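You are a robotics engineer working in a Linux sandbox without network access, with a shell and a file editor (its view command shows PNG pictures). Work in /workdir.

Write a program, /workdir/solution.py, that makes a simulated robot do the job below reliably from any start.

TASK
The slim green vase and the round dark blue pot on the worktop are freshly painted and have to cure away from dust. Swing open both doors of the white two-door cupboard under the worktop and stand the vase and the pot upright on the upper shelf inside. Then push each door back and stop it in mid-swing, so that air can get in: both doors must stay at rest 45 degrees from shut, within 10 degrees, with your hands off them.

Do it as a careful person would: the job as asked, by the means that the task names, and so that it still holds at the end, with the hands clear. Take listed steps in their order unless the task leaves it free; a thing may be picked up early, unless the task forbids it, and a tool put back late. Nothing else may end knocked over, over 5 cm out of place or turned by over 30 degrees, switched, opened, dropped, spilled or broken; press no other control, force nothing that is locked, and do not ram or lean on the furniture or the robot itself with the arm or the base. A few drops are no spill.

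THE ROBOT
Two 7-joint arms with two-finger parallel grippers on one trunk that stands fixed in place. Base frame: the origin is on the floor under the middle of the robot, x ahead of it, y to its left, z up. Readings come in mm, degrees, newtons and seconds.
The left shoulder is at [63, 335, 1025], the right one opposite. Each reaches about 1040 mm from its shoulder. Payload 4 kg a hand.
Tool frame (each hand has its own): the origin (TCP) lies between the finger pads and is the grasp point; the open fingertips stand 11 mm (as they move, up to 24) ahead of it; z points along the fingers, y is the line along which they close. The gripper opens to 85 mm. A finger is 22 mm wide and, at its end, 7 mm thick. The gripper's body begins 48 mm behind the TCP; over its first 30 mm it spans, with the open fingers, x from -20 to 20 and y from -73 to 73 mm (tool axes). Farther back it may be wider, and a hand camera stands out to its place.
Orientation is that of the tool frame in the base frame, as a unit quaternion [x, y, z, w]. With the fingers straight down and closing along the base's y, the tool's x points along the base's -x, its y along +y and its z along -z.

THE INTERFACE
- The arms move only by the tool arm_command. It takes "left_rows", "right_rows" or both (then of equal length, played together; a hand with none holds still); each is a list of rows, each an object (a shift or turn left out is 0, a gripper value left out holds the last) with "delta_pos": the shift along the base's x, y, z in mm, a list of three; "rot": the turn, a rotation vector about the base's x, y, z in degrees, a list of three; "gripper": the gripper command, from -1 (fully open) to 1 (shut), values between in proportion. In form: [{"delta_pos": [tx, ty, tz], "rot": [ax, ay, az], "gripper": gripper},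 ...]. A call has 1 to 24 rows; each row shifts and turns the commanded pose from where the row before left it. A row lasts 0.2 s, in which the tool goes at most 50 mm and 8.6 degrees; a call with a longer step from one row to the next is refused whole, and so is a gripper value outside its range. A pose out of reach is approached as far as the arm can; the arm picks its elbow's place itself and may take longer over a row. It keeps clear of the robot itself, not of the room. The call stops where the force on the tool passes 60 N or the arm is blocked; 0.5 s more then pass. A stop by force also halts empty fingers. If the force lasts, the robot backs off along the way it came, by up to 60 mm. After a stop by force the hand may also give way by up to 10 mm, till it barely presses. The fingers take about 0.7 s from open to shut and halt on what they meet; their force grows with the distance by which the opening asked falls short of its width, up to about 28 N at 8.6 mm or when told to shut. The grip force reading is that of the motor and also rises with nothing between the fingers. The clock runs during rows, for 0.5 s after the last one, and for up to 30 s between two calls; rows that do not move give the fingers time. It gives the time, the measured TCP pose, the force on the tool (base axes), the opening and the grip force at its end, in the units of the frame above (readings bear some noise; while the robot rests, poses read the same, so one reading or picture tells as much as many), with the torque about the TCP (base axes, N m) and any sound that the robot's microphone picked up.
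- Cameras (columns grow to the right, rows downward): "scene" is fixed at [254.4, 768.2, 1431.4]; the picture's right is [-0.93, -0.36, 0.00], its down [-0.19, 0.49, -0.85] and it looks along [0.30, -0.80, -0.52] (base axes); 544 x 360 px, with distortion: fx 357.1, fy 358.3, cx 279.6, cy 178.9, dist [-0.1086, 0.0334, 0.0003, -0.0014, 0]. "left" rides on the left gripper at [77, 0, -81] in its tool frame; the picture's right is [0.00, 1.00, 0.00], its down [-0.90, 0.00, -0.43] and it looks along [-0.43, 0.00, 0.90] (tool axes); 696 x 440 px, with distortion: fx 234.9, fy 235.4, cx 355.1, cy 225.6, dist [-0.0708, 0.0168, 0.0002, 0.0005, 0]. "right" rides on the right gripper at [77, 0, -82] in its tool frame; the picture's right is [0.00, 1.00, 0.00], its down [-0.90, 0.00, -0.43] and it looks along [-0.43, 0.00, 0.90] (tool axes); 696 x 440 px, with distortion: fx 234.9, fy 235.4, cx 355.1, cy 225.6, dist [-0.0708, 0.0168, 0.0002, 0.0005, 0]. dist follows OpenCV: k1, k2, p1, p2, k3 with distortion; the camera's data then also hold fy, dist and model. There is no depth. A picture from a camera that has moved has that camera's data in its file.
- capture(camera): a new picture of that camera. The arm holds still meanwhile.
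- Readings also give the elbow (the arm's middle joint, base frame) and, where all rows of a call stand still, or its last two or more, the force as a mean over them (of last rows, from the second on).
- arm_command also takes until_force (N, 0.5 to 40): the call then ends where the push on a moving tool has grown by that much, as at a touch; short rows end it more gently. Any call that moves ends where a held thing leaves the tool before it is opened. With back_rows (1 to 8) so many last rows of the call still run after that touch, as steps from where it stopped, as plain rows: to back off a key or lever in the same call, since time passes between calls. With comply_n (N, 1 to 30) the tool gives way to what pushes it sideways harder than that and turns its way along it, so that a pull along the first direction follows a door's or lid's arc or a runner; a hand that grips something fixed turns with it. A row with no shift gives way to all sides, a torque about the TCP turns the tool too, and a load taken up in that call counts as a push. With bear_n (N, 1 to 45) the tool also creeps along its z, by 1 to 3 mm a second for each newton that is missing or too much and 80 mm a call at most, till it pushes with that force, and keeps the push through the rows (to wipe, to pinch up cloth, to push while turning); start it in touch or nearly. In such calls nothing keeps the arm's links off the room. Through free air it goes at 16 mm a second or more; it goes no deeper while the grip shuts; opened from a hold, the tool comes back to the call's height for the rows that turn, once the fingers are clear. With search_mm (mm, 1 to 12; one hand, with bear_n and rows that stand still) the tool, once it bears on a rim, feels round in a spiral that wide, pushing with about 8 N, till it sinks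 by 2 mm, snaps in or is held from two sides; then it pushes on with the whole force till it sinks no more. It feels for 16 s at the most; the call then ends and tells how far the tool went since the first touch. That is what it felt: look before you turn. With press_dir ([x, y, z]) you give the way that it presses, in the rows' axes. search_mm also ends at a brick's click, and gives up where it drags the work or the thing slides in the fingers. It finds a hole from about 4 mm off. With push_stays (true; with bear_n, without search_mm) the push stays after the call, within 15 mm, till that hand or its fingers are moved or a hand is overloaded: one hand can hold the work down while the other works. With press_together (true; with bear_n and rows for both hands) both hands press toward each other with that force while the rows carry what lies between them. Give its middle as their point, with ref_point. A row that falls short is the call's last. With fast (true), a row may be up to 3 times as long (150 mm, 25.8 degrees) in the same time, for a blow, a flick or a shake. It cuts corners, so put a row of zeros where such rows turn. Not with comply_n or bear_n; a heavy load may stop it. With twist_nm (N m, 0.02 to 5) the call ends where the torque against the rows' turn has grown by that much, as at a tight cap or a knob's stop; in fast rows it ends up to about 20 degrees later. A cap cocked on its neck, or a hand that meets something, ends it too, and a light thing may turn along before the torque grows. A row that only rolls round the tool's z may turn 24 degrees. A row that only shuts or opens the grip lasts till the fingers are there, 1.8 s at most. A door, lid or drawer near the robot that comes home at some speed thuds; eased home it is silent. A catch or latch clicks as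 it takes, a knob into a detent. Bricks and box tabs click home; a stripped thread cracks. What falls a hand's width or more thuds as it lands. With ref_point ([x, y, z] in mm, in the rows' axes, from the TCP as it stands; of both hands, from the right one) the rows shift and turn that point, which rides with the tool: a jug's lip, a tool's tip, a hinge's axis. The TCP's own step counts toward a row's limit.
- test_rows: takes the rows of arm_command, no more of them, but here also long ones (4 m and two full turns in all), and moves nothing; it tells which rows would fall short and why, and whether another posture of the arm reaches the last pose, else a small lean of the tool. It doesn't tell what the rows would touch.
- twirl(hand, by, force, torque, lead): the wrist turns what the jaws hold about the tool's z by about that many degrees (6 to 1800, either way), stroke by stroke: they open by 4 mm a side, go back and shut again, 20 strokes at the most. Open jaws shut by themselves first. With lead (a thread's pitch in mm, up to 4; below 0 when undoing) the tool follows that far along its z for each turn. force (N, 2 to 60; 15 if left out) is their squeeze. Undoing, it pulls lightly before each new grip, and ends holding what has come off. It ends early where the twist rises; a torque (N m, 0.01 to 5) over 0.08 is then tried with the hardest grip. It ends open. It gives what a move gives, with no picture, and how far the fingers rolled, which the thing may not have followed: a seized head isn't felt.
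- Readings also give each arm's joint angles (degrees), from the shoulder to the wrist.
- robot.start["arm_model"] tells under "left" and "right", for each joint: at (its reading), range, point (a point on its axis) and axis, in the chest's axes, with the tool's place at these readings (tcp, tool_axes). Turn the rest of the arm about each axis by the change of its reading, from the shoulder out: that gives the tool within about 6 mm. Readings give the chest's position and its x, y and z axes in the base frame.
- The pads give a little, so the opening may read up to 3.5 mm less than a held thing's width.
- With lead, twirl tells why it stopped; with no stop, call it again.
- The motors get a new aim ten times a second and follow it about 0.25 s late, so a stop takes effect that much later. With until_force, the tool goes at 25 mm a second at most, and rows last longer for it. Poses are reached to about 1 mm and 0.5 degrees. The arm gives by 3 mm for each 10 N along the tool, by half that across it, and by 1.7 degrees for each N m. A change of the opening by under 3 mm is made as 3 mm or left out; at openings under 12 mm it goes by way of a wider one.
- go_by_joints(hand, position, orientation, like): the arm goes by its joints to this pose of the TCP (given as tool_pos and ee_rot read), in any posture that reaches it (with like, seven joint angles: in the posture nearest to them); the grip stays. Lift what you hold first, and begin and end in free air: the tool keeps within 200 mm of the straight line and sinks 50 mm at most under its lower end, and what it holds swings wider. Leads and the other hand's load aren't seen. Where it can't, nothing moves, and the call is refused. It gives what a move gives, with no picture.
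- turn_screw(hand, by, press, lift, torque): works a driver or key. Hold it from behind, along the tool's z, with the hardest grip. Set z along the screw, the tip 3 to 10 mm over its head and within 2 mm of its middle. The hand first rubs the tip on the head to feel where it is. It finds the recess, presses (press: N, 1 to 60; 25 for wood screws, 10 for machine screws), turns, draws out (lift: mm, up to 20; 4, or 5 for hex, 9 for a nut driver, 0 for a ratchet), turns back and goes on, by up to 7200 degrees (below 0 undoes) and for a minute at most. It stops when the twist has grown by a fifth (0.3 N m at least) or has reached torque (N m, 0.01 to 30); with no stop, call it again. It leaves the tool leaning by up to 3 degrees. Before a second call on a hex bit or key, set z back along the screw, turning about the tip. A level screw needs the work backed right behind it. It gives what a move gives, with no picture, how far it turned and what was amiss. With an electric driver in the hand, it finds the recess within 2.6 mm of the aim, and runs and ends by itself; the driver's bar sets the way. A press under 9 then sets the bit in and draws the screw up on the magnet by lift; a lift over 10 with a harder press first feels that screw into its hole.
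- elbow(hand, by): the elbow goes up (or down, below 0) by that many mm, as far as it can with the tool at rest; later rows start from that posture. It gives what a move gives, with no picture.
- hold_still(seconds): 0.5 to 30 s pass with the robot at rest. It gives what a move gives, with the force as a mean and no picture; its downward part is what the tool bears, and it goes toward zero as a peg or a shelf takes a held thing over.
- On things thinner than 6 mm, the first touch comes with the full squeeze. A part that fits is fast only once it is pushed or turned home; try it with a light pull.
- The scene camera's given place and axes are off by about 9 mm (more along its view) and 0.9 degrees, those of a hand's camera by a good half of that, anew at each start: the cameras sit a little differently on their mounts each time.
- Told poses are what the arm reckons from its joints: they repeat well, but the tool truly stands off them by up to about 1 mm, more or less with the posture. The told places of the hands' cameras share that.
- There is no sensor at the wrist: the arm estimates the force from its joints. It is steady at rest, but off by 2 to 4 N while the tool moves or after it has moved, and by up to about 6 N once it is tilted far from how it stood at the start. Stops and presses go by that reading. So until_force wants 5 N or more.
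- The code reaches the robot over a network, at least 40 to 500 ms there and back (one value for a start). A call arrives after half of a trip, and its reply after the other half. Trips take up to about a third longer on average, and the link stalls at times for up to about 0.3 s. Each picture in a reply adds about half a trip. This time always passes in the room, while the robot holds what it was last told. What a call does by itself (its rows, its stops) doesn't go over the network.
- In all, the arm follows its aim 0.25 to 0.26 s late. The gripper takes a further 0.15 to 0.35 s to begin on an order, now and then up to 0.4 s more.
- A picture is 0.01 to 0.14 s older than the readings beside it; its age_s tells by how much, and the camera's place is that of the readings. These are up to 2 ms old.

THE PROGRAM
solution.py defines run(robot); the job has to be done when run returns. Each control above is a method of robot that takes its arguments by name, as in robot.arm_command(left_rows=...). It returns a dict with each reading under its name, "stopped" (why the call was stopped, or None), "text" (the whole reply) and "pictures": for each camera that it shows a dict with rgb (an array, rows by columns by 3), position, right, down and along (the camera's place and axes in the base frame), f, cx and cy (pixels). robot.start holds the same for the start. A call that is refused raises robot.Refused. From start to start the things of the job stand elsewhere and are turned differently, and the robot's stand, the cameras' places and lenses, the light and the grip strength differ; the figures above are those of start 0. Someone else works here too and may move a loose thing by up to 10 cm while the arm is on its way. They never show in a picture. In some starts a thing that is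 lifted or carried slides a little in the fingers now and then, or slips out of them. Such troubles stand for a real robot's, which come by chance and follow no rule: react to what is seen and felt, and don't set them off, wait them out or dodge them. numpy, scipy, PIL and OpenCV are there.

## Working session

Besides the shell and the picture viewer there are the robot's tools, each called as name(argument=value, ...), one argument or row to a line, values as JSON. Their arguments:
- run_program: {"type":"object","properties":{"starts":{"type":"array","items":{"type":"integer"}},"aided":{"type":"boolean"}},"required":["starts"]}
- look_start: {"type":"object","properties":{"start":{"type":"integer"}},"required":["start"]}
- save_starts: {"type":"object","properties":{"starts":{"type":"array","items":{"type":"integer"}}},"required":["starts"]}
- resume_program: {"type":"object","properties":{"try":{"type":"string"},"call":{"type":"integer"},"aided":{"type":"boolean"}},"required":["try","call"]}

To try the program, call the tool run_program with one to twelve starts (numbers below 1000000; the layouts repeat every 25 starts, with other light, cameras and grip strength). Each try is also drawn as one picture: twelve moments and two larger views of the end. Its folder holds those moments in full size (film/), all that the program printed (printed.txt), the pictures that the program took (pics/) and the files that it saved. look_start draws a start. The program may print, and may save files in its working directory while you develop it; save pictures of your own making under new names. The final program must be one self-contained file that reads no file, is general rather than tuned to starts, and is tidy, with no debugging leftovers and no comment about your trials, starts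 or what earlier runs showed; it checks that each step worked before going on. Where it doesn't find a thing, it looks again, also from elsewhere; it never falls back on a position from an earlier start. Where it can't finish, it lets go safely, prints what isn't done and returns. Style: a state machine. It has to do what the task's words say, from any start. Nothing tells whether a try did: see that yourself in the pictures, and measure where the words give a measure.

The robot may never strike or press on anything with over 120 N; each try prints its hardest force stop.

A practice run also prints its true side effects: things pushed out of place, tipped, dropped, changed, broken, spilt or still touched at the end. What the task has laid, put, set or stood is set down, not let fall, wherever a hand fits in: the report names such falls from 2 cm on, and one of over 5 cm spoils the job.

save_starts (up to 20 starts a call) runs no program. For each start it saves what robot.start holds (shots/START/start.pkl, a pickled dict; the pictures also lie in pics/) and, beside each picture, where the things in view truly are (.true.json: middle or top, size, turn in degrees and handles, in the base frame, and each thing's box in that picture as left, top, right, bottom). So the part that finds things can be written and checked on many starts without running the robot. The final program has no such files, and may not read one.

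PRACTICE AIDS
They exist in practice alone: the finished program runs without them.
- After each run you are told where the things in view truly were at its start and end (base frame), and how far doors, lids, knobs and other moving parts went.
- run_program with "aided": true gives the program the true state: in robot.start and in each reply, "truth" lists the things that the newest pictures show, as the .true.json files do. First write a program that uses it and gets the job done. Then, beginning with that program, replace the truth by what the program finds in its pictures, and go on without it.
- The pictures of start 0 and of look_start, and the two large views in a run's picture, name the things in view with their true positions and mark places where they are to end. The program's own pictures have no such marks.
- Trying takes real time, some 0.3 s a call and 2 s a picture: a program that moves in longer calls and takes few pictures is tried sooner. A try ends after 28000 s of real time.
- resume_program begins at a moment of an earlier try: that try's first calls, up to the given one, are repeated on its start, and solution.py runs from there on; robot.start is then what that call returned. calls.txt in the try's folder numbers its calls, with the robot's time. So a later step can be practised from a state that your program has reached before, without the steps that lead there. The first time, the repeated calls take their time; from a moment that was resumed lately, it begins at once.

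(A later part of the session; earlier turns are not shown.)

```bash
cd /workdir && cat src/10_head.py src/42_things.py src/50_moves.py
```

```text
"""Put the vase and the pot on the upper shelf of the cupboard and leave both doors at 45 degrees.

The job is a state machine (class Job). Cameras give the place of the cupboard, its doors and
the things; a model of the arms and the room chooses grips and routes that keep clear of
everything else. Lengths are in mm and angles in degrees. A tool pose is the row
[x, y, z, yaw, pitch]: the fingers head along yaw, dip by pitch and close along a level line.
"""
from collections import Counter
from contextlib import suppress
from dataclasses import dataclass, field
from enum import Enum, auto

import cv2
import numpy as np
from scipy.ndimage import gaussian_filter1d, map_coordinates, maximum_filter1d, median_filter
from scipy.optimize import least_squares
from scipy.spatial.transform import Rotation, Slerp

HANDS = ("left", "right")
SIDE = {"left": 1, "right": -1}

# The furniture, in the cupboard's frame: the origin is on the floor under the seam between the
# door faces, u points into the cupboard, v to the left and z up.
HINGE_V = 449.0
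DOOR_WIDTH, DOOR_THICK, DOOR_BOTTOM, DOOR_TOP = 447.0, 18.0, 152.0, 827.0
HANDLE_ALONG, HANDLE_OUT, HANDLE_Z, HANDLE_WIDTH = 402.5, 38.0, 710.0, (6, 17)
TOP_FRONT, TOP_END, TOP_UNDER, TOP_Z = -30.0, 450.0, 830.0, 870.0
SHELF_FRONT, SHELF_Z, CEILING_Z, INNER_V = 35.0, 500.0, 812.0, 431.0
BACK_WALL, SIDE_WALL = 570.0, -870.0
PLATE = ([-110, -455, 700], [170, 455, 740])

SELF_CLOSING, AJAR, WIDE_OPEN, AIRING = 7.0, 32.0, 96.0, 45.0
FULL_OPENING = 85.0
HAND_CAMERA = np.array([77.0, 0.0, -81.0])


@dataclass(frozen=True)
class Kind:
    """A round thing's outline and the way that it is held."""
    name: str
    levels: tuple       # heights above its foot
    radii: tuple        # its radius at these heights
    grip_height: float = 0
    grip_aside: float = 0   # from its axis to the TCP, along the closing line
    grip_short: float = 0   # how far the TCP stays behind the gripped spot
    pitches: tuple = ()
    opening: float = FULL_OPENING
    held_width: tuple = ()

    @property
    def height(self):
        return self.levels[-1]

    @property
    def radius(self):
        return max(self.radii)


VASE = Kind("vase", (0, 45, 52, 94, 125, 134, 151), (24.5, 32, 32.3, 24.5, 19, 18, 21.5),
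            grip_height=130, grip_aside=0, grip_short=6, pitches=(18, 34), opening=85, held_width=(28, 52))
POT = Kind("pot", (0, 5, 15, 33, 73, 100), (46, 53, 61.5, 64, 61.5, 59.5),
           grip_height=90, grip_aside=58, grip_short=0, pitches=(38, 43), opening=40, held_width=(3, 18))
TUB = Kind("tub", (0, 120), (48, 64))


class Setback(Exception):
    """A step did not work."""


class NoWay(Setback):
    """No move was found that keeps clear of everything."""


def heading(yaw):
    yaw = np.radians(yaw)
    return np.stack([np.cos(yaw), np.sin(yaw)], -1)


def turned(xy, yaw):
    c, s = np.cos(np.radians(yaw)), np.sin(np.radians(yaw))
    return np.stack([c * xy[..., 0] - s * xy[..., 1], s * xy[..., 0] + c * xy[..., 1]], -1)


def columns(*values):
    return np.stack(np.broadcast_arrays(*values), -1).astype(float)


def tool_axes(pose):
    """Rotation matrices of tool poses; the camera is on top."""
    yaw, pitch = np.radians(pose[..., 3]), np.radians(pose[..., 4])
    z = columns(np.cos(yaw) * np.cos(pitch), np.sin(yaw) * np.cos(pitch), -np.sin(pitch))
    y = columns(np.sin(yaw), -np.cos(yaw), 0)
    return np.stack([np.cross(y, z), y, z], -1)


def shifted(pose, back=0.0, up=0.0):
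    """The pose drawn back along the fingers and raised."""
    pose = np.array(pose, float)
    pose[..., :3] -= np.asarray(back)[..., None] * tool_axes(pose)[..., 2]
    pose[..., 2] += up
    return pose


def between(start, end, steps):
    """Poses (candidates, steps, 5) on the line from start, left out, to end."""
    share = np.linspace(0, 1, steps + 1)[1:, None]
    return start[:, None] + share * (end - start)[:, None]


@dataclass
class Cupboard:
    """Where the cupboard stands in the base frame."""
    x: float
    y: float
    yaw: float

    def to_base(self, points):
        points = np.array(points, float)
        points[..., :2] = turned(points[..., :2], self.yaw) + [self.x, self.y]
        return points

    def from_base(self, points):
        points = np.array(points, float)
        points[..., :2] = turned(points[..., :2] - [self.x, self.y], -self.yaw)
        return points

    def door_yaw(self, door, angle):
        """The heading that meets a door's outer face squarely."""
        return self.yaw - SIDE[door] * angle

    def door_point(self, door, angle, along, inward, z):
        """A point given by its distance from the hinge and its depth behind the outer face."""
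        side, a = SIDE[door], np.radians(angle)
        u = inward * np.cos(a) - along * np.sin(a)
        v = side * (HINGE_V - along * np.cos(a) - inward * np.sin(a))
        return self.to_base(columns(u, v, z))



    def door_angle_at(self, door, point, inward):
        """The angle of a door that has the point at the given depth behind its outer face."""
        u, v, _ = self.from_base(point)
        across = HINGE_V - SIDE[door] * v
        return np.degrees(np.arctan2(-u, across) + np.arcsin(inward / np.hypot(u, across)))


# ---------------------------------------------------------------- finding the things

@dataclass
class Sighting:
    foot: np.ndarray
    support: float        # the share of its outline in view that shows as an edge
    coverage: float = 1   # the share of its outline that is in view


def grid(us, vs, z):
    return columns(us[:, None], vs, z).reshape(-1, 3)


def balanced(picture, ground):
    """The picture's log colours, relative to those of a grey or white surface with the given points."""
    colours = np.log(cv2.GaussianBlur(picture.rgb, (0, 0), 1.2) + 5)
    pixels = picture.project(ground)
    values = np.array([picture.sample(picture.blanked(colours[..., c]), pixels) for c in range(3)])
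    values = values[:, np.isfinite(values[0])]
    if values.shape[1] < 20:
        values = colours[~picture.hidden].T
    return colours - np.median(values[:, values.sum(0) >= np.median(values.sum(0))], axis=1)


def paint(picture, kind, ground):
    """How much each pixel looks like the thing's paint, from 0 to 1."""
    red, green, blue = np.moveaxis(balanced(picture, ground), -1, 0)
    if kind is TUB:
        light = np.log(picture.rgb.mean(2) + 8)
        grain = median_filter(np.abs(cv2.GaussianBlur(light, (0, 0), 0.7) - cv2.GaussianBlur(light, (0, 0), 1.6)), 5)
        speckle = np.nan_to_num(mean_seen(picture.at(picture.blanked(grain), ground).clip(0, 0.03), 0), nan=0.01)
        pale = ((red + 0.45) / 0.2).clip(0, 1) * ((0.3 - red + blue) / 0.1).clip(0, 1)
        return picture.blanked(pale * ((0.8 - grain / speckle) / 0.4).clip(0, 1))
    dark = ((-red - 0.5) / 0.4).clip(0, 1)
    greenish = ((green - (red + blue) / 2 - 0.06) / 0.1).clip(0, 1)
    bluish = ((blue - red - 0.02) / 0.1).clip(0, 1)
    return picture.blanked(dark * (greenish if kind is VASE else bluish * (1 - greenish)))


def match(picture, layer, kind, feet):
    """How well the paint fills the thing's outline, and ends at it, at each place; NaN where out of view."""
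    sight = feet - picture.position
    ahead = sight * [1, 1, 0] / np.linalg.norm(sight[:, :2], axis=1, keepdims=True)
    aside, up = np.cross(ahead, [0, 0, 1]), np.array([0, 0, 1.0])
    heights = kind.height * np.linspace(0.12, 0.92, 5)
    radii = np.interp(heights, kind.levels, kind.radii)
    inner = [z * up + share * r * aside for z, r in zip(heights, radii) for share in (-0.65, 0, 0.65)]
    inner += [kind.height * up + 0.6 * kind.radii[-1] * ahead, 8 * up - 0.7 * kind.radii[0] * ahead]
    outer = [z * up + side * (kind.radius + 14) * aside for z in heights[::2] for side in (-1, 1)]
    outer += [(kind.height + 12) * up + (kind.radii[-1] + 12) * ahead, -(kind.radius + 25) * ahead] * 2
    inside, outside = (picture.at(layer, feet + np.array(points)) for points in (inner, outer))
    return mean_seen(inside, 0, least=8) - np.nan_to_num(mean_seen(outside, 0))


def surface(kind):
    """Points on a thing's surface, from its foot."""
    heights = np.union1d(kind.levels, np.linspace(0, kind.height, 13))
    rings = np.interp(heights, kind.levels, kind.radii)[:, None, None] * heading(np.arange(0, 360, 5))
    return columns(rings[..., 0], rings[..., 1], heights[:, None]).reshape(-1, 3)


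def posed(points, state):
    """A thing's points where its foot is at state[:3] and it leans by state[3:]."""
    return Rotation.from_rotvec([*state[3:], 0], degrees=True).apply(points) + state[:3]


def outline_points(picture, kind, state, reach):
    """Where a thing's outline meets a brighter background within reach pixels of where it should.

    Gives these points, their pixels and normals, and which points of the whole outline were in view."""
    points = surface(kind)
    pixels = picture.project(posed(points, state))
    ahead = np.isfinite(pixels[:, 0])
    points, pixels = points[ahead], pixels[ahead]
    if len(points) < 3:
        return points[:0], pixels[:0], pixels[:0], np.zeros(1, bool)
    hull = cv2.convexHull(pixels.astype(np.float32), returnPoints=False)[:, 0]
    points, pixels = points[hull], pixels[hull]
    steps = np.roll(pixels, -1, 0) - pixels
    steps /= np.linalg.norm(steps, axis=1, keepdims=True) + 1e-9
    runs = steps + np.roll(steps, 1, 0)
    runs /= np.linalg.norm(runs, axis=1, keepdims=True) + 1e-9
    normals = runs[:, ::-1] * [1, -1]
    normals *= np.sign(((pixels - pixels.mean(0)) * normals).sum(1))[:, None]
    across = np.arange(-reach - 2, reach + 2.1, 0.5)
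    strips = (pixels[:, None, None] + np.array([-1.5, 0, 1.5])[:, None, None] * runs[:, None, None]
              + across[:, None] * normals[:, None, None])
    profiles = picture.sample(picture.red, strips).mean(1)
    in_view = np.isfinite(profiles[:, len(across) // 2 - 4:len(across) // 2 + 5]).all(1)
    response = gaussian_filter1d(np.nan_to_num(rise(profiles, 4)), 1)[:, 4:-4]
    peaks = (response * (1 - 0.4 * (across[4:-4] / reach) ** 2)).argmax(1)
    good = in_view & (response[np.arange(len(peaks)), peaks] > 0.16)
    found = pixels + across[4 + peaks, None] * normals
    return points[good], found[good], normals[good], in_view


def fit_thing(pictures, kind, foot, freedom=(25, 25, 0, 0, 0)):
    """Fits a thing's outline to the pictures; freedom says how far its foot and lean may stray."""
    first, freedom = np.array([*foot, 0, 0], float), np.array(freedom, float)
    state = first.copy()
    middle = np.array(foot) + [0, 0, kind.height / 2]
    scales = [picture.focal[0] / np.linalg.norm(middle - picture.position) for picture in pictures]

    def misses(state):
        return np.concatenate([((picture.project(posed(points, state)) - pixels) * normals).sum(1) / max(scale, 0.8)
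                               for picture, scale, (points, pixels, normals, _) in zip(pictures, scales, marks)])

    for reach in (16, 10, 6, 4):
        marks = [outline_points(picture, kind, state, max(3, round(reach * scale)))
                 for picture, scale in zip(pictures, scales)]

        def residuals(change):
            off = np.nan_to_num(misses(first + change * freedom), nan=99) / (reach / 4)
            return np.concatenate([np.sign(off) * np.sqrt(np.log1p(off ** 2)), change])

        state = first + freedom * least_squares(residuals, (state - first) / np.maximum(freedom, 1e-9), max_nfev=20).x
    support = (np.abs(misses(state)) < 2.5).sum() / max(sum(in_view.sum() for *_, in_view in marks), 20)
    return Sighting(state[:3], support, max(in_view.mean() for *_, in_view in marks))


def sight_tub(pictures, places, ground):
    """The foot of the pale tub, whose outline hardly shows, by its paint alone; None if it is not there."""
    scores = np.array([match(picture, paint(picture, TUB, ground), TUB, places) for picture in pictures])
    best = total(scores - 0.15, 0).argmax()
    return places[best] if (scores[:, best] > 0.5).any() else None


def sight_thing(pictures, kind, places, ground, expected=None):
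    """The sighting of a thing that stands upright at or near one of the places, or None."""
    layers = [paint(picture, kind, ground) for picture in pictures]

    def scores(feet):
        return np.array([match(picture, layer, kind, feet) for picture, layer in zip(pictures, layers)])

    votes = total(scores(places) - 0.15, 0)
    candidates = [] if expected is None else [expected]
    for _ in range(3):
        candidates.append(places[votes.argmax()])
        votes[np.linalg.norm(places - candidates[-1], axis=1) < 25] = -np.inf
    best, best_merit = None, 0
    for foot in candidates:
        showing = [picture for picture, score in zip(pictures, scores(foot[None])[:, 0]) if score > 0.3]
        if showing:
            sighting = fit_thing(showing, kind, foot)
            merit = np.nan_to_num(scores(sighting.foot[None])).max() + 2 * sighting.support
            if sighting.support >= 0.58 and merit > best_merit:
                best, best_merit = sighting, merit
    return best


# ---------------------------------------------------------------- moving the real arms

class Body:
    """Sends planned moves to the robot and checks that they were made."""

    def __init__(self, robot):
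        self.robot = robot
        self.arms = {hand: Arm(robot.start, hand) for hand in HANDS}
        self.room = Room(self.arms)
        self.planner = Planner(self.room)
        self.mounts = {camera: np.zeros(6) for camera in HANDS + ("scene",)}
        self.parked = set()
        self.note(robot.start)

    def note(self, reply):
        self.readings = reply
        self.room.postures = {hand: np.array(reply[hand + "_joint angles"]) for hand in HANDS}
        return reply

    def tcp(self, hand):
        return np.array(self.readings[hand + "_tool_pos"])

    def axes(self, hand):
        return Rotation.from_quat(self.readings[hand + "_ee_rot"]).as_matrix()

    def pose(self, hand):
        _, across, along = self.axes(hand).T
        yaw = np.degrees(np.arctan2(across[0], -across[1]))
        return np.array([*self.tcp(hand), yaw, np.degrees(np.arctan2(-along[2], along[:2] @ heading(yaw)))])

    def width(self, hand):
        return self.readings[hand + "_gripper_width"]

    def picture(self, camera):
        return Picture(self.robot.capture(camera=camera)["pictures"][camera], camera, self)

    def play(self, hand, rows, **options):
        """Runs rows on one hand. Tells why it stopped, if it did."""
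        for first in range(0, len(rows), 24):
            if self.note(self.robot.arm_command(**{hand + "_rows": rows[first:first + 24]}, **options))["stopped"]:
                break
        return self.readings["stopped"]

    def rows(self, hand, poses, pace):
        """Rows from the present pose through the given ones, easing in and out."""
        places = np.vstack([self.tcp(hand), poses[:, :3]])
        turns = Rotation.from_matrix(np.concatenate([self.axes(hand)[None], tool_axes(poses)]))
        lengths = np.maximum(np.linalg.norm(np.diff(places, axis=0), axis=1) / pace,
                             np.degrees((turns[1:] * turns[:-1].inv()).magnitude()) / min(6.0, pace / 5))
        marks = np.concatenate([[0], np.cumsum(lengths + 1e-6)])
        count = int(np.ceil(marks[-1])) + 2
        weights = np.minimum(1, np.minimum(np.arange(1, count + 1), np.arange(count, 0, -1)) / 2)
        times = (np.concatenate([[0], np.cumsum(weights)]) / weights.sum() * marks[-1]).clip(0, marks[-1])
        shifts = np.diff([np.interp(times, marks, values) for values in places.T], axis=1).T
        attitudes = Slerp(marks, turns)(times)
        twists = (attitudes[1:] * attitudes[:-1].inv()).as_rotvec(degrees=True)
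        return [{"delta_pos": shift.tolist(), "rot": twist.tolist()} for shift, twist in zip(shifts, twists)]

    def follow(self, hand, poses, pace=20.0, **options):
        """Leads the tool through poses, at up to pace mm a row."""
        poses = np.atleast_2d(poses)
        for _ in range(2):
            stopped = self.play(hand, self.rows(hand, poses, pace), **options)
            if stopped:
                raise Setback(f"the {hand} hand was stopped: {stopped}")
            missed = np.linalg.norm(poses[:, :3] - self.tcp(hand), axis=1)
            if missed[-1] < 6:
                return
            poses = poses[min(missed.argmin() + 1, len(poses) - 1):]
        if missed[-1] > 16:
            raise Setback(f"the {hand} hand ended {missed[-1]:.0f} mm from its goal")

    def lower(self, hand, height):
        """Lowers what a hand holds until something bears it, at most until the TCP is at the height."""
        for _ in range(2):
            goal = self.pose(hand)
            goal[2] = height
            touched = self.play(hand, self.rows(hand, goal[None], 4.0), until_force=6)
            if not touched or self.tcp(hand)[2] < height + 18:
                break

    def set_opening(self, hand, opening, **options):
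        self.play(hand, [{"gripper": float(1 - 2 * opening / FULL_OPENING)}], **options)
        return self.width(hand)

    def step_to(self, hand, q):
        """Goes to a posture near the present one. Tells whether the arm took that posture."""
        tcp, axes, _, _ = self.arms[hand].forward(q[None])
        try:
            self.note(self.robot.go_by_joints(hand=hand, position=tcp[0].tolist(), like=q.tolist(),
                                              orientation=Rotation.from_matrix(axes[0]).as_quat().tolist()))
        except self.robot.Refused:
            return False
        if self.readings["stopped"]:
            raise Setback(f"the {hand} arm was stopped: {self.readings['stopped']}")
        return np.abs(self.room.postures[hand] - q).max() < 24

    def travel(self, hand, goal):
        """Takes an empty hand to a posture, in steps short enough to stay on the planned route."""
        self.parked.discard(hand)
        for attempt in range(4):
            route = self.planner.route(hand, goal, Leg("travel", opening=self.width(hand)), direct=attempt == 0)
            steps = [q for start, end in zip([self.room.postures[hand]] + route, route)
                     for q in np.linspace(start, end, int(np.abs(end - start).max() / 45) + 2)[1:]]
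            if all(self.step_to(hand, q) for q in steps):
                return
        raise Setback(f"the {hand} arm does not get to its posture")

    def park(self, *hands):
        """Folds arms up on their own sides, out of each other's way and out of the scene camera's view."""
        for hand in hands:
            if hand not in self.parked:
                q = self.planner.random.uniform([-70, -35, -15, 85, -15, 30, -20], [70, 5, 15, 120, 15, 75, 20], (400, 7))
                margin, tcp = self.room.margin(hand, q, Leg("park")), self.arms[hand].forward(q)[0]
                merit = np.minimum(margin, 1.5) + np.minimum(SIDE[hand] * tcp[:, 1], 560) / 400 - tcp[:, 0] / 600
                self.travel(hand, q[merit.argmax()])
                self.parked.add(hand)

    def begin(self, plan, opening=FULL_OPENING):
        """Brings a hand to the first pose of its plan."""
        if abs(self.width(plan.hand) - opening) > 4:
            self.set_opening(plan.hand, opening)
        self.travel(plan.hand, plan.posture)
```

```bash
cd /workdir && cat src/20_model.py src/30_ways.py
```

```text
# ---------------------------------------------------------------- the arms and the room

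class Arm:
    """Kinematics of one arm, for many postures at once."""

    def __init__(self, start, hand):
        model = start["arm_model"][hand]
        chest_axes, chest = np.array(start["chest axes"]), np.array(start["chest position"])
        self.at, self.range = np.array(model["at"]), np.array(model["range"])
        self.points = np.array(model["point"]) @ chest_axes + chest
        axes = np.array(model["axis"]) @ chest_axes
        self.axes = axes / np.linalg.norm(axes, axis=1, keepdims=True)
        self.cross = np.array([np.cross(np.eye(3), axis) for axis in self.axes])
        self.tcp = np.array(model["tcp"]) @ chest_axes + chest
        self.tool = Rotation.from_matrix(chest_axes.T @ np.array(model["tool_axes"]).T).as_matrix()

    def forward(self, q):
        """TCPs, tool axes, joint points and joint axes."""
        turn = np.radians(q - self.at)[..., None, None]
        steps = np.eye(3) + np.sin(turn) * self.cross + (1 - np.cos(turn)) * (self.cross @ self.cross)
        rot, shift = np.tile(np.eye(3), (len(q), 1, 1)), np.zeros((len(q), 3))
        points, axes = np.empty((2, len(q), 7, 3))
        for i in range(7):
            points[:, i], axes[:, i] = rot @ self.points[i] + shift, rot @ self.axes[i]
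            rot = rot @ steps[:, i]
            shift = points[:, i] - rot @ self.points[i]
        return rot @ self.tcp + shift, rot @ self.tool, points, axes

    def inverse(self, pose, q, rounds):
        """Moves postures to poses by the least joint motion, as the robot does. Tells which got there."""
        goal = tool_axes(pose)
        for i in range(rounds + 1):
            tcp, rot, points, axes = self.forward(q)
            twist = Rotation.from_matrix(goal @ rot.transpose(0, 2, 1)).as_rotvec()
            error = np.concatenate([pose[:, :3] - tcp, 300 * twist], 1)
            if i == rounds:
                return q, np.linalg.norm(error, axis=1) < 2
            jacobian = np.concatenate([np.cross(axes, tcp[:, None] - points), 300 * axes], 2)
            gram = jacobian.transpose(0, 2, 1) @ jacobian + 100 * np.eye(6)
            step = np.degrees(jacobian @ np.linalg.solve(gram, error[..., None]))[..., 0]
            step *= np.minimum(1, 25 / (np.abs(step).max(1, keepdims=True) + 1e-9))
            q = np.clip(q + step, self.range[:, 0], self.range[:, 1])

    def slack(self, q):
        return np.minimum(q - self.range[:, 0], self.range[:, 1] - q).min(1)

    def body(self, q, opening, load=None):
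        """The arm, the hand and what it holds as balls: {part: (centres, radii)}."""
        tcp, rot, points, axes = self.forward(q)
        shoulder, elbow, wrist = points[:, 1], points[:, 3], points[:, 5]
        upper = [(shoulder + t * (elbow - shoulder), 52) for t in (0.3, 0.47, 0.64, 0.82)]
        upper += [(elbow + s * 30 * axes[:, 3], 52) for s in (-1, 1)]
        lower = [(elbow + t * (wrist - elbow), 46) for t in (0.22, 0.42, 0.62, 0.81)]
        lower += [(wrist + s * 24 * axes[:, 5], 42) for s in (-1, 1)]
        parts = {name: (np.stack([c for c, _ in balls], 1), np.array([r for _, r in balls], float))
                 for name, balls in (("upper", upper), ("lower", lower))}
        half = opening / 2
        hand = [(0, 0, z, 45) for z in (-265, -225, -185, -150, -112)]
        hand += [(-42, 0, -105, 24), (58, -26, -150, 22), (58, 26, -150, 22), (83, 0, -91, 21), (0, 0, -70, 24)]
        hand += [(0, s * (43 + half / 4), -68, 21) for s in (-1, 1)]
        fingers = [(0, s * (half + y), z, r) for s in (-1, 1) for y, z, r in ((18, -32, 17), (5, -6, 12), (3, 12, 12))]
        for name, balls in (("hand", np.array(hand)), ("fingers", np.array(fingers))):
            parts[name] = (tcp[:, None] + balls[:, :3] @ rot.transpose(0, 2, 1), balls[:, 3])
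        if load is not None:
            kind, aside = load
            foot = tcp + rot @ [0, aside * kind.grip_aside, kind.grip_short] - [0, 0, kind.grip_height]
            balls = thing_balls(kind)
            parts["load"] = (foot[:, None] + balls[:, :3], balls[:, 3])
        return parts


def thing_balls(kind):
    """A standing thing as balls [x, y, z, radius] over its foot."""
    if kind.radius < 40:
        heights = np.linspace(kind.radii[0], kind.height - 18, 5)
        return columns(0, 0, heights, np.interp(heights, kind.levels, kind.radii) + 2)
    ring = (kind.radius - 21) * heading(np.arange(0, 360, 36))
    return np.vstack([columns(*ring.T, z, 22) for z in (22, kind.height - 20)])


def box_distance(points, low, high):
    beyond = np.maximum(np.asarray(low, float) - points, points - np.asarray(high, float))
    outside = np.maximum(beyond, 0)
    return np.sqrt(np.einsum("...i,...i", outside, outside)) + np.minimum(beyond.max(-1), 0)


def column_distance(points, foot, radius, height):
    aside = np.hypot(points[..., 0] - foot[0], points[..., 1] - foot[1]) - radius
    above = np.abs(points[..., 2] - foot[2] - height / 2) - height / 2
    return np.hypot(np.maximum(aside, 0), np.maximum(above, 0)) + np.minimum(np.maximum(aside, above), 0)


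@dataclass
class Leg:
    """A stretch of a tool's way, for many candidates at once, and what holds along it."""
    name: str
    poses: np.ndarray = None
    opening: float = FULL_OPENING
    load: tuple = None                          # a kind and the side of the tool that it is on
    door: tuple = None                          # the door that moves along and its angle at each pose
    touch: dict = field(default_factory=dict)   # solid: the parts that may meet it
    clutter_height: float = 160.0               # the worktop counts as crowded up to this height


class Room:
    """What is known of the surroundings, and how much room a posture leaves."""

    WANTED = {"upper": 70.0, "lower": 60.0, "hand": 28.0, "fingers": 16.0, "load": 18.0}
    FAR = 4000
    FURNITURE = {
        "worktop": ([TOP_FRONT, -TOP_END, TOP_UNDER], [FAR, FAR, TOP_Z]),
        "ceiling": ([DOOR_THICK, -HINGE_V, CEILING_Z], [FAR, HINGE_V, TOP_Z - 1]),
        "shelf": ([SHELF_FRONT, -HINGE_V, 0], [FAR, HINGE_V, SHELF_Z]),
        "left side": ([0, INNER_V, 0], [FAR, FAR, TOP_UNDER]),
        "drawer knobs": ([-30, HINGE_V + 100, 0], [FAR, FAR, TOP_UNDER]),
        "right side": ([0, -HINGE_V, 0], [FAR, -INNER_V, TOP_UNDER]),
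        "back row": ([340, -TOP_END, TOP_Z], [FAR, FAR, TOP_Z + 240]),
    }
    STAND = {"plate": PLATE, "column": ([-80, -80, 0], [80, 80, 700]), "mast": ([-120, -40, 740], [-10, 40, 1430]),
             "mast head": ([-120, -100, 1430], [70, 100, 1650])}

    def __init__(self, arms):
        self.arms = arms
        self.cupboard = None
        self.doors = {door: 0.0 for door in HANDS}
        self.things = {}        # kind: its foot
        self.postures = {}

    def stored(self, kind):
        return kind in self.things and self.things[kind][2] < TOP_UNDER

    def distances(self, hand, points, leg, step):
        """Yields each solid's name and the points' distances from it."""
        local = self.cupboard.from_base(points)
        for name, (low, high) in self.FURNITURE.items():
            yield name, box_distance(local, low, high)
        yield "walls", np.minimum(BACK_WALL - local[..., 0], local[..., 1] - SIDE_WALL)
        for name, right, left in (("clutter", -TOP_END, TOP_END), ("next worktop", TOP_END, self.FAR)):
            yield name, box_distance(local, [TOP_FRONT, right, TOP_Z], [self.FAR, left, TOP_Z + leg.clutter_height])
        for door, side in SIDE.items():
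            angle = leg.door[1][step] if leg.door and leg.door[0] == door else self.doors[door]
            flat = turned(columns(local[..., 0], HINGE_V - side * local[..., 1]), -angle)
            on_door = columns(flat[..., 0], flat[..., 1], local[..., 2])
            yield door + " door", box_distance(on_door, [0, 0, DOOR_BOTTOM], [DOOR_THICK, DOOR_WIDTH, DOOR_TOP])
            yield door + " handle", box_distance(on_door, [-HANDLE_OUT - 6, HANDLE_ALONG - 6, HANDLE_Z - 75],
                                                 [0, HANDLE_ALONG + 6, HANDLE_Z + 75])
        for kind, foot in self.things.items():
            berth = 25 if kind is TUB else 20 if self.stored(kind) else 0
            yield kind.name, column_distance(points, foot, kind.radius + berth, kind.height)
        for name, (low, high) in self.STAND.items():
            yield name, box_distance(points, low, high)
        for owner, arm in self.arms.items():
            foot = [*arm.points[0, :2], PLATE[1][2]]
            yield "own base" if owner == hand else "other base", column_distance(points, foot, 62, 340)

    def margin(self, hand, q, leg, step=0):
        """Per posture: 1 with all the room that is wanted, 0 at a touch or at a joint's end."""
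        arm = self.arms[hand]
        parts = arm.body(q, leg.opening, leg.load)
        points = np.concatenate([c for c, _ in parts.values()], 1)
        radii = np.concatenate([r for _, r in parts.values()])
        names = np.concatenate([[name] * len(r) for name, (_, r) in parts.items()])
        nearest = np.full(points.shape[:2], np.inf)
        for solid, distance in self.distances(hand, points, leg, step):
            exempt = ("upper",) if solid == "own base" else leg.touch.get(solid, ())
            distance[:, np.isin(names, exempt)] = np.inf
            np.minimum(nearest, distance, out=nearest)
        other = HANDS[hand == "left"]
        other_body = self.arms[other].body(self.postures[other][None], FULL_OPENING)
        centres = np.concatenate([other_body[part][0][0] for part in ("upper", "lower", "hand")])
        sizes = np.concatenate([other_body[part][1] for part in ("upper", "lower", "hand")]) + 25
        squares = (points ** 2).sum(-1)[..., None] + (centres ** 2).sum(-1) - 2 * points @ centres.T
        np.minimum(nearest, (np.sqrt(np.maximum(squares, 0)) - sizes).min(-1), out=nearest)
        ahead = ~np.isin(names, ("upper", "lower"))
        for centre in parts["upper"][0].transpose(1, 0, 2)[:4]:
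            nearest[:, ahead] = np.minimum(nearest[:, ahead],
                                           np.linalg.norm(points[:, ahead] - centre[:, None], axis=-1) - 65)
        wanted = np.array([self.WANTED[name] for name in names])
        return np.minimum(((nearest - radii) / wanted).min(1), arm.slack(q) / 16)


@dataclass
class Plan:
    hand: str
    way: object         # a function from free parameters to legs and a cost
    bounds: dict        # parameter: its range
    choice: dict        # parameter: its chosen value
    legs: dict          # name: poses (steps, 5)
    posture: np.ndarray
    margin: float
    merit: float


class Planner:
    """Tries many ways of doing a move in the room model and keeps the one with the most room."""

    LEAST_MARGIN = 0.3
    GRIP_PARAMETERS = ("slant", "pitch", "along_first", "pitch_first")
    USUAL_POSTURES = (np.array([-110, -15, -80, 40, -90, -100, -130]), np.array([110, 95, 80, 135, 90, 100, 130]))

    def __init__(self, room):
        self.room = room
        self.random = np.random.default_rng(0)

    def follow(self, hand, legs, q):
        """The least margin that each candidate has along its legs, from the posture q on."""
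        arm = self.room.arms[hand]
        margin, alive = np.ones(len(q)), np.arange(len(q))
        for leg in legs:
            for step in range(leg.poses.shape[1]):
                if not len(alive):
                    break
                after, reached = arm.inverse(leg.poses[alive, step], q, 3)
                smooth = (30 - np.abs(after - q).max(1)) / 14
                here = np.minimum(self.room.margin(hand, after, leg, step), smooth)
                margin[alive] = np.minimum(margin[alive], np.where(reached, here, 0))
                keep = margin[alive] > self.LEAST_MARGIN / 2
                alive, q = alive[keep], after[keep]
        return margin

    def search(self, hand, way, bounds, count, rounds=4, known=None):
        """Breeds values of the free parameters together with the arm's posture at the first pose.

        With known values, these take part too, and the arm begins from its present posture."""
        arm, now = self.room.arms[hand], self.room.postures[hand]
        low, high = np.array(list(bounds.values()), float).T
        values = np.array([list(known.values())]) if known else np.empty((0, len(low)))
        seeds = np.tile(now, (len(values), 1))
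        for turn in range(rounds):
            fresh = count if turn == 0 else count // 5
            parents = self.random.integers(len(values), size=count - fresh) if turn else np.arange(0)
            spread = 0.16 * 0.7 ** turn
            bred = values[parents] + spread * (high - low) * self.random.normal(size=(len(parents), len(low)))
            values = np.vstack([values, bred.clip(low, high), self.random.uniform(low, high, (fresh, len(low)))])
            seeds = np.vstack([seeds, seeds[parents] + 80 * spread * self.random.normal(size=(len(parents), 7)),
                               self.random.uniform(*self.USUAL_POSTURES, (fresh, 7))])
            legs, cost = way(**dict(zip(bounds, values.T)))
            if known:
                seeds = np.tile(now, (len(values), 1))
            else:
                seeds, _ = arm.inverse(legs[0].poses[:, 0], seeds, 16)
            margin = self.follow(hand, legs, seeds)
            merit = margin - cost - np.abs(seeds - now).mean(1) / 800 - (margin < self.LEAST_MARGIN)
            best = np.argsort(-merit)[:20]
            values, seeds = values[best], seeds[best]
        top = best[0]
        return Plan(hand, way, bounds, dict(zip(bounds, values[0])), {leg.name: leg.poses[top] for leg in legs},
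                    seeds[0], margin[top], merit[top])

    def best(self, what, options, good=0.6):
        """The best plan among options (hand, way, bounds); the search ends at a plan of good merit."""
        found = []
        for count in (400, 1500):
            for hand, way, bounds in options:
                found.append(self.search(hand, way, bounds, count))
                plan = max(found, key=lambda p: p.merit)
                if plan.merit >= good:
                    return plan
            if plan.margin >= 2 * self.LEAST_MARGIN:
                break
        if plan.margin < self.LEAST_MARGIN:
            raise NoWay(f"there is no clear way to {what}")
        return plan

    def adjust(self, plan):
        """Fits a plan to what is known now and to the posture that the arm has. The grip stays as it is."""
        bounds = {}
        for name, (low, high) in plan.bounds.items():
            value, play = plan.choice[name], 0 if name in self.GRIP_PARAMETERS else 0.2 * (high - low)
            bounds[name] = (max(low, value - play), min(high, value + play))
        adjusted = self.search(plan.hand, plan.way, bounds, 80, rounds=2, known=plan.choice)
        if adjusted.margin < max(self.LEAST_MARGIN, 0.6 * plan.margin):
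            raise Setback("the planned way is no longer clear")
        return adjusted

    def clear_stretches(self, starts, ends, surplus):
        """Tells on which straight stretches through joint space the surplus of room is never negative."""
        steps = int(np.abs(ends - starts).max() / 4) + 2
        clear = np.ones(len(starts), bool)
        shares = np.linspace(0, 1, steps)
        for some in (shares[i::4] for i in range(min(4, steps))):
            if clear.any():
                q = starts[clear, None] + some[:, None] * (ends - starts)[clear, None]
                clear[clear] = surplus(q.reshape(-1, 7)).reshape(len(q), -1).min(1) >= 0
        return clear

    def route(self, hand, goal, leg, direct=True):
        """Postures that lead from the present one to the goal on straight stretches with room to spare."""
        start, limits = self.room.postures[hand], self.room.arms[hand].range
        ends = np.array([start, goal])
        at_ends = self.room.margin(hand, ends, leg) - 0.12
        need = 0.95

        def surplus(q):
            near_ends = at_ends + np.maximum(np.abs(q[:, None] - ends).max(-1) - 6, 0) / 25
            return self.room.margin(hand, q, leg) - np.minimum(need, near_ends.min(1))

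        if direct and self.clear_stretches(start[None], goal[None], surplus)[0]:
            return [goal]
        trees = [[[start]], [[goal]]]
        for turn in range(10):
            tips = [np.array([branch[-1] for branch in tree]) for tree in trees]
            a, b = (tip[self.random.integers(len(tip), size=300)] for tip in tips)
            spread = self.random.uniform(8, 45, (300, 1))
            vias = a + self.random.uniform(-0.1, 1.1, (300, 1)) * (b - a) + spread * self.random.normal(size=(300, 7))
            vias = vias.clip(limits[:, 0] + 16, limits[:, 1] - 16)
            vias = vias[self.room.margin(hand, vias, leg) >= 0.95][:70]
            if not len(vias):
                continue
            parents = [np.abs(vias[:, None] - tip).max(-1).argmin(1) for tip in tips]
            joined = [self.clear_stretches(tip[parent], vias, surplus) for tip, parent in zip(tips, parents)]
            routes = [trees[0][parents[0][i]] + [vias[i]] + trees[1][parents[1][i]][::-1]
                      for i in np.flatnonzero(joined[0] & joined[1])]
            if routes:
                return min(routes, key=lambda r: np.linalg.norm(np.diff(r, axis=0), axis=1).sum())[1:]
            for tree, parent, free in zip(trees, parents, joined):
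                tree += [tree[parent[i]] + [vias[i]] for i in np.flatnonzero(free)]
            if turn >= 3:
                need *= 0.87
        raise Setback(f"the {hand} arm has no clear route")


# ---------------------------------------------------------------- ways of doing each move
# Each function gives an option for the planner: the hand, the way and the ranges of its parameters.

HANDLE_OPENING, FORK_OPENING, FORK_DEPTH, FORK_RISE = 44.0, 27.0, 9.0, 110.0
FIRST_LIFT, ENTRY_LIFT, SHELF_LIFT = 30.0, 45.0, 22.0
GRIPPER = ("hand", "fingers")


def looking_way(hand, target, distance, yaw, dips):
    """Points the hand's camera at a target, so that the target shows above the fingers."""
    def way(turn, dip, reach):
        sight = tool_axes(columns(0, 0, 0, yaw + turn, dip))[..., 2]
        pose = columns(*(target - reach[:, None] * sight).T, yaw + turn, dip - 15)
        pose[:, :3] -= tool_axes(pose) @ HAND_CAMERA
        return [Leg("look", pose[:, None])], np.abs(reach - distance) / 500
    return hand, way, {"turn": (-25, 25), "dip": dips, "reach": (0.8 * distance, 1.25 * distance)}


def off_handle(pose):
    return shifted(pose, back=70, up=15)


def handle_way(hand, room, door):
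    """Takes a door's handle, pulls the door ajar and draws back."""
    def way(slant, pitch, twist):
        angles = np.linspace(room.doors[door], AJAR, 9)
        bar = room.cupboard.door_point(door, angles, HANDLE_ALONG, -HANDLE_OUT, HANDLE_Z)
        yaw = room.cupboard.door_yaw(door, angles) + slant[:, None] + twist[:, None] * np.linspace(0, 1, 9)
        arc = shifted(columns(*bar.T, yaw, pitch[:, None]), back=5)
        ready = shifted(arc[:, 0], back=125)
        touch = {door + " door": ("fingers",), door + " handle": GRIPPER}
        legs = [Leg("ready", ready[:, None]),
                Leg("reach", between(ready, arc[:, 0], 4), HANDLE_OPENING, touch=touch),
                Leg("pull", arc[:, 1:], 12, door=(door, angles[1:]), touch=touch),
                Leg("leave", between(arc[:, -1], off_handle(arc[:, -1]), 3), HANDLE_OPENING,
                    door=(door, [AJAR] * 3), touch=touch)]
        return legs, np.abs(slant) / 200 + np.abs(twist) / 120 + np.abs(pitch - 22) / 200
    return hand, way, {"slant": (-40, 40), "pitch": (8, 36), "twist": (-25, 25)}


def fork_way(hand, room, door, end, facing):
    """Sets the open fingers astride a door's top edge, pushes the door round and lifts off."""
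    def way(along_first, along_last, pitch_first, pitch_last):
        start = room.doors[door]
        share = np.linspace(0, 1, int(abs(end - start) / 5) + 2)
        angles = start + share * (end - start)
        along = along_first[:, None] + share * (along_last - along_first)[:, None]
        pitch = pitch_first[:, None] + share * (pitch_last - pitch_first)[:, None]
        edge = room.cupboard.door_point(door, angles, along, DOOR_THICK / 2, DOOR_TOP - FORK_DEPTH)
        arc = columns(*np.moveaxis(edge, -1, 0), room.cupboard.door_yaw(door, angles) + 90 * facing, pitch)
        ready = shifted(arc[:, 0], up=FORK_RISE)
        touch = {door + " door": ("fingers",)}
        legs = [Leg("ready", ready[:, None]),
                Leg("reach", between(ready, arc[:, 0], 3), touch=touch),
                Leg("push", arc[:, 1:], FORK_OPENING, door=(door, angles[1:]), touch=touch),
                Leg("leave", between(arc[:, -1], shifted(arc[:, -1], up=FORK_RISE), 3),
                    door=(door, [end] * 3), touch=touch)]
        slide = np.abs(along_last - along_first) / 400 + np.abs(pitch_last - pitch_first) / 200
        return legs, slide + (800 - along_first - along_last) / 1500
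    return hand, way, {"along_first": (200, 420), "along_last": (200, 420),
                       "pitch_first": (40, 112), "pitch_last": (40, 112)}


def widest_angle(cupboard, door):
    """How far a door may open before it comes near the robot's stand."""
    angles = np.arange(60, WIDE_OPEN + 0.1, 0.5)
    corners = [cupboard.door_point(door, angles, along, inward, HANDLE_Z)
               for along, inward in ((DOOR_WIDTH, 0), (DOOR_WIDTH, DOOR_THICK), (HANDLE_ALONG, -HANDLE_OUT - 6))]
    free = np.logical_and.accumulate(box_distance(np.array(corners), *PLATE).min(0) > 10)
    return angles[max(free.sum() - 1, 0)]


def grip_pose(kind, foot, aside, yaw, pitch):
    """The tool's pose that grips a thing standing at foot, with its axis to the given side of the tool."""
    pose = columns(foot[..., 0], foot[..., 1], foot[..., 2] + kind.grip_height, yaw, pitch)
    pose[..., :3] -= aside * kind.grip_aside * tool_axes(pose)[..., 1]
    return shifted(pose, back=kind.grip_short)


def fetch_way(hand, room, kind, aside):
    """Grips a thing on the worktop, takes it out past the edge, down, and in over the shelf, and draws back."""
    def way(slant, pitch, lift, out_u, out_share, shelf_u, shelf_v, shelf_slant):
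        cupboard, foot = room.cupboard, room.things[kind]
        start_v = cupboard.from_base(foot)[1]
        out_v = start_v + out_share * (shelf_v - start_v)

        def holding(u, v, z, turn):
            return grip_pose(kind, cupboard.to_base(columns(u, v, z)), aside, cupboard.yaw + turn, pitch)

        grip = grip_pose(kind, foot, aside, cupboard.yaw + slant, pitch)
        ready = shifted(grip, back=112, up=48)
        raised = shifted(grip, up=lift)
        out = holding(out_u, out_v, TOP_Z + lift, (slant + shelf_slant) / 2)
        down = holding(out_u, (out_v + shelf_v) / 2, SHELF_Z + ENTRY_LIFT, shelf_slant)
        inside = holding(shelf_u, shelf_v, SHELF_Z + SHELF_LIFT, shelf_slant)
        placed = shifted(inside, up=-SHELF_LIFT)
        free = shifted(placed, back=60 if kind.grip_aside else 50)
        away = shifted(free, up=10)
        away[:, :2] -= 120 * heading(cupboard.yaw + shelf_slant)

        near = GRIPPER + ("load",)
        at_thing = {kind.name: near, "clutter": near, "back row": ("fingers", "load")}
        lifting = {**at_thing, "worktop": ("load",), **{other.name: ("load",) for other in room.things if other != kind}}
        leaving = at_thing if TUB in room.things else {**at_thing, "clutter": ()}
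        carrying = dict(opening=np.mean(kind.held_width), load=(kind, aside), clutter_height=125)
        legs = [Leg("ready", ready[:, None], kind.opening, touch={"back row": ("fingers",)}),
                Leg("reach", between(ready, grip, 4), kind.opening, touch=at_thing, clutter_height=125),
                Leg("lift", np.stack([shifted(grip, up=FIRST_LIFT), raised], 1), touch=lifting, **carrying),
                Leg("out", between(raised, out, 10), touch=leaving, **carrying),
                Leg("down", between(out, down, 9), touch=leaving, **carrying),
                Leg("in", between(down, inside, 7), **carrying),
                Leg("set", placed[:, None], touch={"shelf": ("load",)}, **carrying),
                Leg("leave", np.concatenate([between(placed, free, 2), between(free, away, 3)], 1), kind.opening)]
        cost = (np.abs(slant) / 600 + np.abs(pitch - np.mean(kind.pitches)) / 150 + (lift - FIRST_LIFT) / 500
                + np.abs(shelf_slant) / 400 + np.abs(shelf_u - SHELF_FRONT - 100) / 300)
        return legs, cost
    return hand, way, {"slant": (-70, 70), "pitch": kind.pitches, "lift": (FIRST_LIFT, 190),
                       "out_u": (-260, TOP_FRONT - kind.radius - 35), "out_share": (0, 1.3),
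                       "shelf_u": (SHELF_FRONT + kind.radius + 25, SHELF_FRONT + 125),
                       "shelf_v": (-290, 290), "shelf_slant": (-50, 50)}
```

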